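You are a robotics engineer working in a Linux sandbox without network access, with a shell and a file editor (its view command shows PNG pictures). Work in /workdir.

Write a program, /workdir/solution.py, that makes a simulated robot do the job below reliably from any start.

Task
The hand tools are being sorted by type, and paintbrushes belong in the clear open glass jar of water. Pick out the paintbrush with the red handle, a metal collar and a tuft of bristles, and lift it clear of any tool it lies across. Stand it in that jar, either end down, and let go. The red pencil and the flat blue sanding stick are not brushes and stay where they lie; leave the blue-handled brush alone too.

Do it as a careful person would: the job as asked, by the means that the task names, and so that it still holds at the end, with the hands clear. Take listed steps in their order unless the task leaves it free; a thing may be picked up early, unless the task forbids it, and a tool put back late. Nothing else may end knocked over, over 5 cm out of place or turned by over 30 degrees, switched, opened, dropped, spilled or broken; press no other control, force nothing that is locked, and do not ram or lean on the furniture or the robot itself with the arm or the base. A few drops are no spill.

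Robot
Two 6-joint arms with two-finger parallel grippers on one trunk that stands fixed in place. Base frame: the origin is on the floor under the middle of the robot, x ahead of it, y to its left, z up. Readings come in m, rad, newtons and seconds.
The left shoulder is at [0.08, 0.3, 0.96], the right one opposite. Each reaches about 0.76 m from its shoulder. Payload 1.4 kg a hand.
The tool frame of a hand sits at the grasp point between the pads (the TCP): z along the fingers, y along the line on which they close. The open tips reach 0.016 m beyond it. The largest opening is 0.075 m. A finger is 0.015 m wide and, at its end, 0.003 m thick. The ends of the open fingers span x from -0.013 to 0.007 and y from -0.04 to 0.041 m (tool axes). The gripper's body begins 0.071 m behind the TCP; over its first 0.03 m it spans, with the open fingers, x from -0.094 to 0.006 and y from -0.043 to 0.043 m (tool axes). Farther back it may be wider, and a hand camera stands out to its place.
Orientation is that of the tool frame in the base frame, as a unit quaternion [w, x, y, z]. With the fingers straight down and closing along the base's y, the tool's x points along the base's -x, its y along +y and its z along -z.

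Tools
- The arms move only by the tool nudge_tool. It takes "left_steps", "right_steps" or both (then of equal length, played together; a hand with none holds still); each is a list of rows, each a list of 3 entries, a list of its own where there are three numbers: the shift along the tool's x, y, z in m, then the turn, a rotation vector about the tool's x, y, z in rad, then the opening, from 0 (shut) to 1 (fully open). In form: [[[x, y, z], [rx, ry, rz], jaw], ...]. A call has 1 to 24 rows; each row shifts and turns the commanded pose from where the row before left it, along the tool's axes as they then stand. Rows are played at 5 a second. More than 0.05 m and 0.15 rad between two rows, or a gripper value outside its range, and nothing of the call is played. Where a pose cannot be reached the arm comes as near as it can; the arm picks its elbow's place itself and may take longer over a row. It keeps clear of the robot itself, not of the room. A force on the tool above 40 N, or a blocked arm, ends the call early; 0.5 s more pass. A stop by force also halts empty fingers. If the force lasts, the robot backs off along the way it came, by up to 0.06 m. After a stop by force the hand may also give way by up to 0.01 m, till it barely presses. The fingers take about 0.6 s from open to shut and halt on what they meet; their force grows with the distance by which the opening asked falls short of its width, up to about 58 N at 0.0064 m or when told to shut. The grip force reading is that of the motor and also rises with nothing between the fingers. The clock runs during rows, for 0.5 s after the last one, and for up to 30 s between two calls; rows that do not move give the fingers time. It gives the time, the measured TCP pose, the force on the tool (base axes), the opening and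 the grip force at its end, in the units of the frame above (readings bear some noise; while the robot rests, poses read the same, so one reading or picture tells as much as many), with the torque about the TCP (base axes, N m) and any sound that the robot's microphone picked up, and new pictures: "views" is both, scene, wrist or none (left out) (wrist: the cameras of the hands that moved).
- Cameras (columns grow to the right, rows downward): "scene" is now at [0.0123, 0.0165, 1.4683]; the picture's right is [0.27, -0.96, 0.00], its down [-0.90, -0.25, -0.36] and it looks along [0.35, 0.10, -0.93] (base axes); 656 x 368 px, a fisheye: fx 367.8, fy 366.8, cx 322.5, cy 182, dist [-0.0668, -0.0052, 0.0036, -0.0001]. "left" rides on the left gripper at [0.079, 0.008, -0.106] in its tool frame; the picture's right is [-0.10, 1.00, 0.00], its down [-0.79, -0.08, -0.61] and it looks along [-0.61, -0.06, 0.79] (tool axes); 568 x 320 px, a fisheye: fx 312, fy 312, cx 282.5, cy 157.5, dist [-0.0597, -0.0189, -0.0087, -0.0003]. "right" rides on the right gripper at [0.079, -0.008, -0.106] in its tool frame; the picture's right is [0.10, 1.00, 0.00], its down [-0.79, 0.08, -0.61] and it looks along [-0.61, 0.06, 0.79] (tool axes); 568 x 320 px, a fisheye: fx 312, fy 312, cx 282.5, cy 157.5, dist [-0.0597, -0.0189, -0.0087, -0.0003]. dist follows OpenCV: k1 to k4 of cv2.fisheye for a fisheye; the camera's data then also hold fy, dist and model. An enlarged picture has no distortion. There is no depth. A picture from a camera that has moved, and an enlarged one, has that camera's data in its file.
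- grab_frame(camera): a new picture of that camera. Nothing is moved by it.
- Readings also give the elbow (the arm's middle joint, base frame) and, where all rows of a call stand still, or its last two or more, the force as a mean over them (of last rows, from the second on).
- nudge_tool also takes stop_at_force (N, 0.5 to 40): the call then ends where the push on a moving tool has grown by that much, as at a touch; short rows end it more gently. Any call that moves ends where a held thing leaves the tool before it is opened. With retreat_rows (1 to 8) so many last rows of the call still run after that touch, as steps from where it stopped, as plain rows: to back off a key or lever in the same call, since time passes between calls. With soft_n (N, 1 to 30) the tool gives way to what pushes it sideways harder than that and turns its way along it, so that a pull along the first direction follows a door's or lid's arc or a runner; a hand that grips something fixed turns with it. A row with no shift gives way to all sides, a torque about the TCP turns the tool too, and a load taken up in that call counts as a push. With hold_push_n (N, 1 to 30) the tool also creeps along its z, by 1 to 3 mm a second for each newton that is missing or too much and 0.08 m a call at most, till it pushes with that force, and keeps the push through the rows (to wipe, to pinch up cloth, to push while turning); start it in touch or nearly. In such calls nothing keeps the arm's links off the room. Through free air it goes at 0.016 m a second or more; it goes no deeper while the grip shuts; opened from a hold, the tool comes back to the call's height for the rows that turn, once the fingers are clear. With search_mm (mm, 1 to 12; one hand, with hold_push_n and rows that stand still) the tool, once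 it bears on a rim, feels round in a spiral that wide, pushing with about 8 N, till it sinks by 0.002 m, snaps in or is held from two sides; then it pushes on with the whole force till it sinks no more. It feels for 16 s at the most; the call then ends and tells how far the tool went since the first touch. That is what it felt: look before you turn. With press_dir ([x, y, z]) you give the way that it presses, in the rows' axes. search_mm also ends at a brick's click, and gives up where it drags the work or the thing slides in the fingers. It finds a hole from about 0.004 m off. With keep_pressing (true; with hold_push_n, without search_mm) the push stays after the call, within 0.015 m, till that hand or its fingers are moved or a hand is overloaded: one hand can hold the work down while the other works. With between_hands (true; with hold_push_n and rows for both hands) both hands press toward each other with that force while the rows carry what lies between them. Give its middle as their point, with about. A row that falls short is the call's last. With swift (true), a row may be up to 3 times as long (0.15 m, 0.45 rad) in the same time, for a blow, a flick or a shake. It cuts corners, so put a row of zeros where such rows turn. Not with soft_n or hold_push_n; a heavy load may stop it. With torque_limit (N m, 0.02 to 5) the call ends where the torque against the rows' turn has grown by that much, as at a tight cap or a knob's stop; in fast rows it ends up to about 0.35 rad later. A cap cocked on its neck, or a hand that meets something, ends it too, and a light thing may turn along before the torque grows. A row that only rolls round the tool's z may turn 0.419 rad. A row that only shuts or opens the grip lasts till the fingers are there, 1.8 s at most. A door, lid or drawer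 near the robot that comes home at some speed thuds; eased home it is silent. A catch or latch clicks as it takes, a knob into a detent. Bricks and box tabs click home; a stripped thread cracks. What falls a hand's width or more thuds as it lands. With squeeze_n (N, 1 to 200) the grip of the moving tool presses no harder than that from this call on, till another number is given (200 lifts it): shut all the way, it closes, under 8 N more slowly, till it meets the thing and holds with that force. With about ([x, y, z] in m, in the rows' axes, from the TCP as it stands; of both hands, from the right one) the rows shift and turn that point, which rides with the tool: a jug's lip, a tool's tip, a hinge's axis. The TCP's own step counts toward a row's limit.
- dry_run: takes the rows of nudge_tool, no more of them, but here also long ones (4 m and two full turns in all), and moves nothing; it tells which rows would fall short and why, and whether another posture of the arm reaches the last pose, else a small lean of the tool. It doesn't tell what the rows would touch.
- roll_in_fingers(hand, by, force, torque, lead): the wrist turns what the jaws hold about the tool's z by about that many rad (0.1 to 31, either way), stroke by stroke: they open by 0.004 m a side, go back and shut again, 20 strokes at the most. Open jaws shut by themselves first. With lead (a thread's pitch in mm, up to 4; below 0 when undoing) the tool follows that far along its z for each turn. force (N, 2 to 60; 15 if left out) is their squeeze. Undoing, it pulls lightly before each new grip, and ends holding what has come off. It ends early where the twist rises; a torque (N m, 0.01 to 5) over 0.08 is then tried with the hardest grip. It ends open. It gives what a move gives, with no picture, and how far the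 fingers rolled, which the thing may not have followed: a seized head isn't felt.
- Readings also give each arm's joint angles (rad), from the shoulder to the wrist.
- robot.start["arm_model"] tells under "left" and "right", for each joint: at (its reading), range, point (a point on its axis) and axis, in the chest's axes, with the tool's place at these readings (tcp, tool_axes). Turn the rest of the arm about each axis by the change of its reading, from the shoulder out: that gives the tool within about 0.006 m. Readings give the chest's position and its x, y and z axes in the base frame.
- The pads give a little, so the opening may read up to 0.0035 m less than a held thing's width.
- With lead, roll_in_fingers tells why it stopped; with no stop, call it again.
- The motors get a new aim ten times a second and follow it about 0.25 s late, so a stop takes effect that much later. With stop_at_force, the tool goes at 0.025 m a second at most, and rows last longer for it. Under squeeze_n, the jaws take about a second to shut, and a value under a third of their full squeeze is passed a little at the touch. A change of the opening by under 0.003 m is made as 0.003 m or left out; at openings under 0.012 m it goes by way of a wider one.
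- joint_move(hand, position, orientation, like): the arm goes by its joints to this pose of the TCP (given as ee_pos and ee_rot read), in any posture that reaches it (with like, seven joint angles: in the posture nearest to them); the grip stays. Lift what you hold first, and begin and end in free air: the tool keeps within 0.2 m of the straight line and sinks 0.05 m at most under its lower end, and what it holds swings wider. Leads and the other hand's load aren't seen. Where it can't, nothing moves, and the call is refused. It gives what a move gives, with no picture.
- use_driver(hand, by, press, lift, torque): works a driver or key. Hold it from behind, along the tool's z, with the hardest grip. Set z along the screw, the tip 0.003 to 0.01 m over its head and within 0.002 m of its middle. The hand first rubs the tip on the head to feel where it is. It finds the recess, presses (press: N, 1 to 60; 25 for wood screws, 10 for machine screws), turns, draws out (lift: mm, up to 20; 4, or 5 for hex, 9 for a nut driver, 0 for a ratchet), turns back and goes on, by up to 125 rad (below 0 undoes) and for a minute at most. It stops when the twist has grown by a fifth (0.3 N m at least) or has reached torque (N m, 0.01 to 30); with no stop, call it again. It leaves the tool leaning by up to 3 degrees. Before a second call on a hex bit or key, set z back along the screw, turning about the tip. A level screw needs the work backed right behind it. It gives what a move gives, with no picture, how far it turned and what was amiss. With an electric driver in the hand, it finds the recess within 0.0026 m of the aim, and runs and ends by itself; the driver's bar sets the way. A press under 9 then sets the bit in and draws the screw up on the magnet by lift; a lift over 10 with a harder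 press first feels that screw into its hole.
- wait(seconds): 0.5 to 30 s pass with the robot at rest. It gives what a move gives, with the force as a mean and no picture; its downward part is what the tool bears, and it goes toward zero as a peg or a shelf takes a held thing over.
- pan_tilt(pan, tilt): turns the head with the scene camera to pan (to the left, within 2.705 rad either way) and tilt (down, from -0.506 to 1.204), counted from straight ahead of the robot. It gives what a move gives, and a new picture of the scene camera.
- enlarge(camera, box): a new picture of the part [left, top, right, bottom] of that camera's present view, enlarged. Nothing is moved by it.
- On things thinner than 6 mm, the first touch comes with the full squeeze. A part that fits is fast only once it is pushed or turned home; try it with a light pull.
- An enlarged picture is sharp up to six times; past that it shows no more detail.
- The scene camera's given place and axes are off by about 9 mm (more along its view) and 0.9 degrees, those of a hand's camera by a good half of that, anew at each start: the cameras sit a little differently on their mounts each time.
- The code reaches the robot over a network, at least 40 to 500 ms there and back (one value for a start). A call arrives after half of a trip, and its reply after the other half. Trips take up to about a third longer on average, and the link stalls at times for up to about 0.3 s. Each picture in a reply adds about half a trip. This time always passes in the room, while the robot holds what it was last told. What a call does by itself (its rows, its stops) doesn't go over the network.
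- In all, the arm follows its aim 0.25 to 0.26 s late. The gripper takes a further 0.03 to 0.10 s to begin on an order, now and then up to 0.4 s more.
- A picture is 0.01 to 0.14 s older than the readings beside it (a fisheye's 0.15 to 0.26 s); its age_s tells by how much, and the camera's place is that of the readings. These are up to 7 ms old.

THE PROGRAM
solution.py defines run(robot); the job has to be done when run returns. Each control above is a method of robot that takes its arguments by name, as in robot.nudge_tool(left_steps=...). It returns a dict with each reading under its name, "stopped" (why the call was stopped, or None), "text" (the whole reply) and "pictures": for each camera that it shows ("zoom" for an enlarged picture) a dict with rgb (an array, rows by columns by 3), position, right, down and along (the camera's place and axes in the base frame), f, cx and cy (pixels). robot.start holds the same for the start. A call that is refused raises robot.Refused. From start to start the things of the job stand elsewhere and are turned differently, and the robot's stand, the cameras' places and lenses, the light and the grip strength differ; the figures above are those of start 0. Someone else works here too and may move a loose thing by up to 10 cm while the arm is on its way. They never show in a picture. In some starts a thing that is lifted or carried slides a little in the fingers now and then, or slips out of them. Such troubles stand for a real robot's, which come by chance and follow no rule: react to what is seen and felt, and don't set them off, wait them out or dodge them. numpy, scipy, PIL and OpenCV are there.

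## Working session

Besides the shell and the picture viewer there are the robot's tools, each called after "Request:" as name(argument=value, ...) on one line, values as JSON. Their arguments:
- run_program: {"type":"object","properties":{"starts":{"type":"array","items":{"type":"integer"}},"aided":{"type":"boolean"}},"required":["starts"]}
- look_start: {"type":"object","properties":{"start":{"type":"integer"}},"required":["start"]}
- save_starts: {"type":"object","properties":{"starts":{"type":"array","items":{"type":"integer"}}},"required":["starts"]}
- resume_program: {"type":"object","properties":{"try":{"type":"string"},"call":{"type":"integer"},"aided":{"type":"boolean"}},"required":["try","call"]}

Start 0 reads:
t: 0.0
left_ee_pos: [0.3961, 0.3034, 0.8902]
left_ee_rot: [-0.001, -0.001, 1.0, 0.003]
left_wrist_force: [-0.7, 0.9, 0.3]
left_wrist_torque: [-0.01, -0.02, -0.02]
left_grip_width: 0.075
left_grasp_force: 0.1
left_joint angles: [-0.005, 0.459, 0.0, 1.616, 1.066, 1.578, -0.003]
left_elbow: [0.197, 0.301, 1.197]
right_ee_pos: [0.3977, -0.2992, 0.8845]
right_ee_rot: [0.002, -0.005, 1.0, -0.002]
right_wrist_force: [0.0, -1.2, 0.2]
right_wrist_torque: [-0.01, 0.02, 0.02]
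right_grip_width: 0.075
right_grasp_force: 0.1
right_joint angles: [0.005, 0.468, 0.0, 1.628, 1.044, 1.574, -0.005]
right_elbow: [0.1991, -0.2989, 1.1961]
chest position: [-0.0, -0.0001, 0.96]
chest axes: [[1.0, 0.0, 0.0], [0.0, 1.0, 0.0], [0.0, 0.0, 1.0]]
head pan, tilt: [0.274, 1.201]
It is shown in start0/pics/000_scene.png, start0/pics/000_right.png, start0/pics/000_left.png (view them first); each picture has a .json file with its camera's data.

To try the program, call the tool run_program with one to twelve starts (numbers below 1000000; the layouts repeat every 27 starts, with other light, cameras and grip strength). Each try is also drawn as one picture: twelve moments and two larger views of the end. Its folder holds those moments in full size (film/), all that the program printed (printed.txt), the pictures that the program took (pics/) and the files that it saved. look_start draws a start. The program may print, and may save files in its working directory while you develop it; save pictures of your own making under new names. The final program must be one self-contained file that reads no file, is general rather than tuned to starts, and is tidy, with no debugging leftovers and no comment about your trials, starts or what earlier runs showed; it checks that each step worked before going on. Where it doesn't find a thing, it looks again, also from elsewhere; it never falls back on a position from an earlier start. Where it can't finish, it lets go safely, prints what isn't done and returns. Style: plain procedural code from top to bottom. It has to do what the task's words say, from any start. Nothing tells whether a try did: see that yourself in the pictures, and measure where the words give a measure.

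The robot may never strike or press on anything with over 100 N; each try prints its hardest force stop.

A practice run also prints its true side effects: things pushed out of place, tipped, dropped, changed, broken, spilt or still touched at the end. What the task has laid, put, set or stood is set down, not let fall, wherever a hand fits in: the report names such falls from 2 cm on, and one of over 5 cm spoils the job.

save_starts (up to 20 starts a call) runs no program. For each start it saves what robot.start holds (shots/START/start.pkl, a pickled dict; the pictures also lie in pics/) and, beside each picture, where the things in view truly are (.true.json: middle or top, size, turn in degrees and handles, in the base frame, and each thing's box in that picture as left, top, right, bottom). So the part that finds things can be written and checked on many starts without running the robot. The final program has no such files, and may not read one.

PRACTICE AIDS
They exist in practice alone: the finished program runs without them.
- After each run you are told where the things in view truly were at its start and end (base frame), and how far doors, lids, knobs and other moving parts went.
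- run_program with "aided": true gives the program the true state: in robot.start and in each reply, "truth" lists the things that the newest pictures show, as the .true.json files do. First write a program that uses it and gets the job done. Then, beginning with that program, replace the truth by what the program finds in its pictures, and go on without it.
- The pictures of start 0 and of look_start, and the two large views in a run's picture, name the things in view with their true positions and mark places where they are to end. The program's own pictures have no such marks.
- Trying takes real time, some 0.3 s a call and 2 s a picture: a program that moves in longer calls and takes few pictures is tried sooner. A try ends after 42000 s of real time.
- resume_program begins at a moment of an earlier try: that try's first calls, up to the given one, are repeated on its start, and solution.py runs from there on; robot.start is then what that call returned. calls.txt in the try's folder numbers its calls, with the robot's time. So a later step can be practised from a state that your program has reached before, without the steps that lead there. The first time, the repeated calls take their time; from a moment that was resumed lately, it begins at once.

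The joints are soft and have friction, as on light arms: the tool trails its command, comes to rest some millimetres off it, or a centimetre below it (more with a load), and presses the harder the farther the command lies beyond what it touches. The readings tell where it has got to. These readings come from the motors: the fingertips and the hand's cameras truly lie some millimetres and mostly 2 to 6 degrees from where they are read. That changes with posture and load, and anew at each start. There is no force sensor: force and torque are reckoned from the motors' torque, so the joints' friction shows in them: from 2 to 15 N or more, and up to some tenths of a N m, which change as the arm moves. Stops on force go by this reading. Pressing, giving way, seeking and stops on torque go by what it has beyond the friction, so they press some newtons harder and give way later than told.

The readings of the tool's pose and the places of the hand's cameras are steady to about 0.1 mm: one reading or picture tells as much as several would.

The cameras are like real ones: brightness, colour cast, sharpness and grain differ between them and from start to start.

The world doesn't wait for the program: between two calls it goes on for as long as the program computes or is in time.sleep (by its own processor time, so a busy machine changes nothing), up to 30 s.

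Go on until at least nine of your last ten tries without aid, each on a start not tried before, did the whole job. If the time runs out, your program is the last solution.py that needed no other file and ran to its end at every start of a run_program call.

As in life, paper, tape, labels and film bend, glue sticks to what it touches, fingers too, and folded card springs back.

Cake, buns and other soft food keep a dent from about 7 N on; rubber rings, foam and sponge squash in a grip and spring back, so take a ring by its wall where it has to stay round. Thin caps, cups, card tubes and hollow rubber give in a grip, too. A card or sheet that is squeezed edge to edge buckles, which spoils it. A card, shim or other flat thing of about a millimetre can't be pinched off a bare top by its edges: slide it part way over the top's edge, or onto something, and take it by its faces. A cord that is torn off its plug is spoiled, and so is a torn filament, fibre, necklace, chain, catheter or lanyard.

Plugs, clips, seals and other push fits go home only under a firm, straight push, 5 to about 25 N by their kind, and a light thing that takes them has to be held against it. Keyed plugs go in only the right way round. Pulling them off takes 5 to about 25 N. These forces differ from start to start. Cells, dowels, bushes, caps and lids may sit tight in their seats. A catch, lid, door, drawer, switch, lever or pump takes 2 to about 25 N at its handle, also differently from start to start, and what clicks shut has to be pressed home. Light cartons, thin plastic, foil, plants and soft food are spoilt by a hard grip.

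```bash
cd /workdir; ls -laR . | head -50; cat start0/pics/*.json; nproc; free -g; python3 -c "import numpy, scipy, cv2, PIL; print(numpy.__version__, scipy.__version__, cv2.__version__, PIL.__version__)"; python3 --version; pip list 2>/dev/null
```

```text
.:
total 16
drwxr-xr-x  4 agent agent 4096 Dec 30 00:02 .
drwxr-xr-x 22 root  root  4096 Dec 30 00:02 ..
drwxr-xr-x  2 agent agent 4096 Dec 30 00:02 pics
drwxr-xr-x  3 agent agent 4096 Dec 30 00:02 start0

./pics:
total 8
drwxr-xr-x 2 agent agent 4096 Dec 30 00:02 .
drwxr-xr-x 4 agent agent 4096 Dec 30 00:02 ..

./start0:
total 12
drwxr-xr-x 3 agent agent 4096 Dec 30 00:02 .
drwxr-xr-x 4 agent agent 4096 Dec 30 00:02 ..
drwxr-xr-x 2 agent agent 4096 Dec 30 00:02 pics

./start0/pics:
total 804
drwxr-xr-x 2 agent agent   4096 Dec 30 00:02 .
drwxr-xr-x 3 agent agent   4096 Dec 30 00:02 ..
-rw-r--r-- 1 agent agent    276 Jan  1  1970 000_left.json
-rw-r--r-- 1 agent agent 234281 Jan  1  1970 000_left.png
-rw-r--r-- 1 agent agent    278 Jan  1  1970 000_right.json
-rw-r--r-- 1 agent agent 270445 Jan  1  1970 000_right.png
-rw-r--r-- 1 agent agent    274 Jan  1  1970 000_scene.json
-rw-r--r-- 1 agent agent 289604 Jan  1  1970 000_scene.png
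{"position": [0.3174, 0.3107, 0.9976], "right": [0.0939, 0.9955, 0.005], "down": [0.7892, -0.0775, 0.6093], "along": [0.607, -0.0533, -0.7929], "f": 312.0, "cx": 282.5, "cy": 157.5, "fy": 312.0, "dist": [-0.0597, -0.0189, -0.0087, -0.0003], "model": "fisheye", "age_s": 0.212}{"position": [0.3172, -0.3082, 0.9911], "right": [-0.1093, 0.994, -0.0045], "down": [0.7851, 0.0891, 0.6129], "along": [0.6096, 0.0635, -0.7902], "f": 312.0, "cx": 282.5, "cy": 157.5, "fy": 312.0, "dist": [-0.0597, -0.0189, -0.0087, -0.0003], "model": "fisheye", "age_s": 0.207}{"position": [0.0123, 0.0165, 1.4683], "right": [0.2713, -0.9625, 0.0], "down": [-0.8971, -0.2529, -0.3624], "along": [0.3488, 0.0983, -0.932], "f": 367.8, "cx": 322.5, "cy": 182.0, "fy": 366.8, "dist": [-0.0668, -0.0052, 0.0036, -0.0001], "model": "fisheye", "age_s": 0.23}2
               total        used        free      shared  buff/cache   available
Mem:               3           0           3           0           0           3
Swap:              0           0           0
2.3.5 1.16.1 4.12.0 12.3.0
Python 3.13.15
```

View /workdir/start0/pics/000_scene.png

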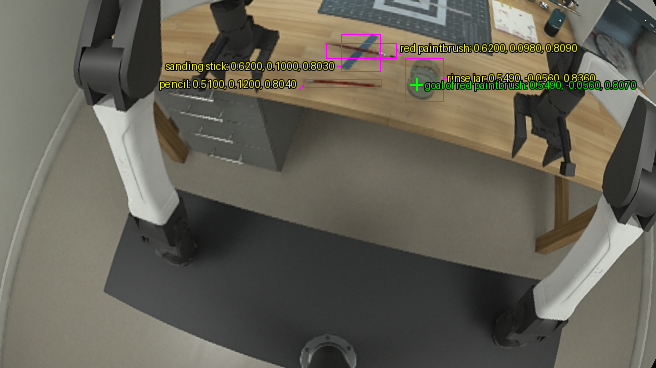

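View /workdir/start0/pics/000_right.png

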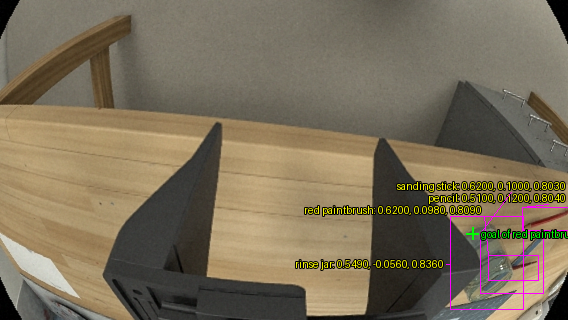

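View /workdir/start0/pics/000_left.png

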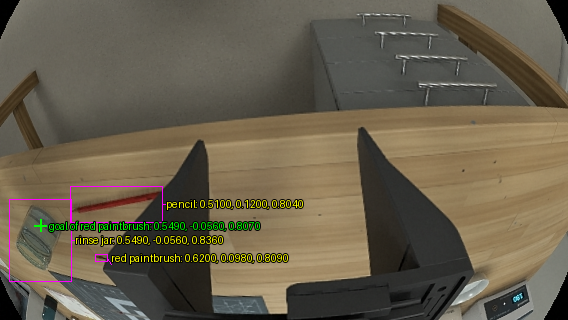

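Request:
save_starts(starts=[0,1,2,3,4,5,6,7,8,9,10,11,12,13,14,15,16,17,18,19])

```text
shots/0: start.pkl, pics/000_scene.true.json, pics/000_right.true.json, pics/000_left.true.json
shots/1: start.pkl, pics/000_scene.true.json, pics/000_right.true.json, pics/000_left.true.json
shots/2: start.pkl, pics/000_scene.true.json, pics/000_right.true.json, pics/000_left.true.json
shots/3: start.pkl, pics/000_scene.true.json, pics/000_right.true.json, pics/000_left.true.json
shots/4: start.pkl, pics/000_scene.true.json, pics/000_right.true.json, pics/000_left.true.json
shots/5: start.pkl, pics/000_scene.true.json, pics/000_right.true.json, pics/000_left.true.json
shots/6: start.pkl, pics/000_scene.true.json, pics/000_right.true.json, pics/000_left.true.json
shots/7: start.pkl, pics/000_scene.true.json, pics/000_right.true.json, pics/000_left.true.json
shots/8: start.pkl, pics/000_scene.true.json, pics/000_right.true.json, pics/000_left.true.json
shots/9: start.pkl, pics/000_scene.true.json, pics/000_right.true.json, pics/000_left.true.json
shots/10: start.pkl, pics/000_scene.true.json, pics/000_right.true.json, pics/000_left.true.json
shots/11: start.pkl, pics/000_scene.true.json, pics/000_right.true.json, pics/000_left.true.json
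shots/12: start.pkl, pics/000_scene.true.json, pics/000_right.true.json, pics/000_left.true.json
shots/13: start.pkl, pics/000_scene.true.json, pics/000_right.true.json, pics/000_left.true.json
shots/14: start.pkl, pics/000_scene.true.json, pics/000_right.true.json, pics/000_left.true.json
shots/15: start.pkl, pics/000_scene.true.json, pics/000_right.true.json, pics/000_left.true.json
shots/16: start.pkl, pics/000_scene.true.json, pics/000_right.true.json, pics/000_left.true.json
shots/17: start.pkl, pics/000_scene.true.json, pics/000_right.true.json, pics/000_left.true.json
shots/18: start.pkl, pics/000_scene.true.json, pics/000_right.true.json, pics/000_left.true.json
shots/19: start.pkl, pics/000_scene.true.json, pics/000_right.true.json, pics/000_left.true.json
```

Request:
save_starts(starts=[20,21,22,23,24,25,26])

```text
shots/20: start.pkl, pics/000_scene.true.json, pics/000_right.true.json, pics/000_left.true.json
shots/21: start.pkl, pics/000_scene.true.json, pics/000_right.true.json, pics/000_left.true.json
shots/22: start.pkl, pics/000_scene.true.json, pics/000_right.true.json, pics/000_left.true.json
shots/23: start.pkl, pics/000_scene.true.json, pics/000_right.true.json, pics/000_left.true.json
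shots/24: start.pkl, pics/000_scene.true.json, pics/000_right.true.json, pics/000_left.true.json
shots/25: start.pkl, pics/000_scene.true.json, pics/000_right.true.json, pics/000_left.true.json
shots/26: start.pkl, pics/000_scene.true.json, pics/000_right.true.json, pics/000_left.true.json
```

```bash
cd /workdir; cat shots/0/pics/000_scene.true.json; echo; python3 -c "
import pickle, numpy as np
s=pickle.load(open('shots/0/start.pkl','rb'))
for k,v in s.items():
    if k=='pictures':
        for c,p in v.items():
            print(c,{a:(b if a!='rgb' else b.shape) for a,b in p.items()})
    else: print(k,':',v)
"
```

```text
{"time_s": 0.0, "things": [{"name": "red paintbrush", "centre": [0.62, 0.098, 0.809], "size": [0.174, 0.007, 0.007], "yaw": -90.0, "tilt": 1, "foot_top_z": [0.804, 0.813], "box": [326, 43, 396, 58]}, {"name": "rinse jar", "centre": [0.549, -0.056, 0.836], "size": [0.066, 0.066, 0.072], "yaw": 69.0, "tilt": 0, "foot_top_z": [0.8, 0.872], "box": [405, 58, 443, 101]}, {"name": "pencil", "centre": [0.51, 0.12, 0.804], "size": [0.172, 0.008, 0.008], "yaw": -80.0, "tilt": 0, "foot_top_z": [0.8, 0.808], "box": [303, 79, 381, 87]}, {"name": "sanding stick", "centre": [0.62, 0.1, 0.803], "size": [0.14, 0.018, 0.006], "yaw": -20.0, "tilt": 0, "foot_top_z": [0.8, 0.806], "box": [341, 34, 380, 71]}]}
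stopped : None
text : t: 0.0
left_ee_pos: [0.3961, 0.3034, 0.8902]
left_ee_rot: [-0.001, -0.001, 1.0, 0.003]
left_wrist_force: [-0.7, 0.9, 0.3]
left_wrist_torque: [-0.01, -0.02, -0.02]
left_grip_width: 0.075
left_grasp_force: 0.1
left_joint angles: [-0.005, 0.459, 0.0, 1.616, 1.066, 1.578, -0.003]
left_elbow: [0.197, 0.301, 1.197]
right_ee_pos: [0.3977, -0.2992, 0.8845]
right_ee_rot: [0.002, -0.005, 1.0, -0.002]
right_wrist_force: [0.0, -1.2, 0.2]
right_wrist_torque: [-0.01, 0.02, 0.02]
right_grip_width: 0.075
right_grasp_force: 0.1
right_joint angles: [0.005, 0.468, 0.0, 1.628, 1.044, 1.574, -0.005]
right_elbow: [0.1991, -0.2989, 1.1961]
chest position: [-0.0, -0.0001, 0.96]
chest axes: [[1.0, 0.0, 0.0], [0.0, 1.0, 0.0], [0.0, 0.0, 1.0]]
head pan, tilt: [0.274, 1.201]
t : 0.0
left_ee_pos : [0.3961, 0.3034, 0.8902]
left_ee_rot : [-0.001, -0.001, 1.0, 0.003]
left_wrist_force : [-0.7, 0.9, 0.3]
left_wrist_torque : [-0.01, -0.02, -0.02]
left_grip_width : 0.075
left_grasp_force : 0.1
left_joint angles : [-0.005, 0.459, 0.0, 1.616, 1.066, 1.578, -0.003]
left_elbow : [0.197, 0.301, 1.197]
right_ee_pos : [0.3977, -0.2992, 0.8845]
right_ee_rot : [0.002, -0.005, 1.0, -0.002]
right_wrist_force : [0.0, -1.2, 0.2]
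right_wrist_torque : [-0.01, 0.02, 0.02]
right_grip_width : 0.075
right_grasp_force : 0.1
right_joint angles : [0.005, 0.468, 0.0, 1.628, 1.044, 1.574, -0.005]
right_elbow : [0.1991, -0.2989, 1.1961]
chest position : [-0.0, -0.0001, 0.96]
chest axes : [[1.0, 0.0, 0.0], [0.0, 1.0, 0.0], [0.0, 0.0, 1.0]]
head pan, tilt : [0.274, 1.201]
scene {'position': array([0.0123, 0.0165, 1.4683]), 'right': array([ 0.2713, -0.9625,  0.    ]), 'down': array([-0.8971, -0.2529, -0.3624]), 'along': array([ 0.3488,  0.0983, -0.932 ]), 'f': 367.8, 'cx': 322.5, 'cy': 182.0, 'fy': 366.8, 'dist': array([-0.0668, -0.0052,  0.0036, -0.0001]), 'model': 'fisheye', 'age_s': 0.23, 'rgb': (368, 656, 3)}
right {'position': array([ 0.3172, -0.3082,  0.9911]), 'right': array([-0.1093,  0.994 , -0.0045]), 'down': array([0.7851, 0.0891, 0.6129]), 'along': array([ 0.6096,  0.0635, -0.7902]), 'f': 312.0, 'cx': 282.5, 'cy': 157.5, 'fy': 312.0, 'dist': array([-0.0597, -0.0189, -0.0087, -0.0003]), 'model': 'fisheye', 'age_s': 0.207, 'rgb': (320, 568, 3)}
left {'position': array([0.3174, 0.3107, 0.9976]), 'right': array([0.0939, 0.9955, 0.005 ]), 'down': array([ 0.7892, -0.0775,  0.6093]), 'along': array([ 0.607 , -0.0533, -0.7929]), 'f': 312.0, 'cx': 282.5, 'cy': 157.5, 'fy': 312.0, 'dist': array([-0.0597, -0.0189, -0.0087, -0.0003]), 'model': 'fisheye', 'age_s': 0.212, 'rgb': (320, 568, 3)}
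arm_model : {'left': {'at': [-0.00611, 0.45989, 0.0, 1.61635, 1.06675, 1.57743, -0.00384], 'range': [[-2.58309, 3.01942], [-1.53589, 2.05949], [0.0, 0.0], [0.03491, 3.05433], [-1.53589, 1.53589], [0.03491, 3.10669], [-2.05949, 2.05949]], 'point': [[0.06, 0.3, -0.0409], [0.08, 0.3001, 0.0], [0.08, 0.3001, 0.0], [0.1972, 0.3008, 0.2366], [0.4406, 0.3023, 0.1705], [0.48, 0.3025, 0.0964], [0.4404, 0.3025, 0.0612]], 'axis': [[0.0, 0.0, -1.0], [-0.0061, 1.0, 0.0], [0.0, 0.0, 0.0], [-0.0061, 1.0, 0.0], [-0.0061, 1.0, 0.0], [1.0, 0.0061, -0.0014], [0.0014, -0.0066, 1.0]], 'slides': [False, False, False, False, False, False, False], 'tcp': [0.3962, 0.3033, -0.0698], 'tool_axes': [[-1.0, -0.0022, 0.0014], [-0.0022, 1.0, 0.0066], [-0.0014, 0.0066, -1.0]]}, 'right': {'at': [0.00471, 0.46705, 0.0, 1.62839, 1.04318, 1.57394, -0.00576], 'range': [[-2.58309, 3.01942], [-1.53589, 2.05949], [0.0, 0.0], [0.03491, 3.05433], [-1.53589, 1.53589], [0.03491, 3.10669], [-2.05949, 2.05949]], 'point': [[0.06, -0.3, -0.0409], [0.08, -0.2999, 0.0], [0.08, -0.2999, 0.0], [0.1988, -0.2993, 0.2357], [0.441, -0.2982, 0.165], [0.4807, -0.298, 0.0911], [0.4413, -0.2983, 0.0557]], 'axis': [[0.0, 0.0, 1.0], [-0.0047, 1.0, 0.0], [0.0, 0.0, 0.0], [-0.0047, 1.0, 0.0], [-0.0047, 1.0, 0.0], [-1.0, -0.0047, -0.0031], [0.0032, -0.0031, -1.0]], 'slides': [False, False, False, False, False, False, False], 'tcp': [0.3977, -0.2992, -0.0755], 'tool_axes': [[-0.9999, -0.0105, -0.0031], [-0.0104, 0.9999, -0.0032], [0.0032, -0.0031, -1.0]]}}
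```

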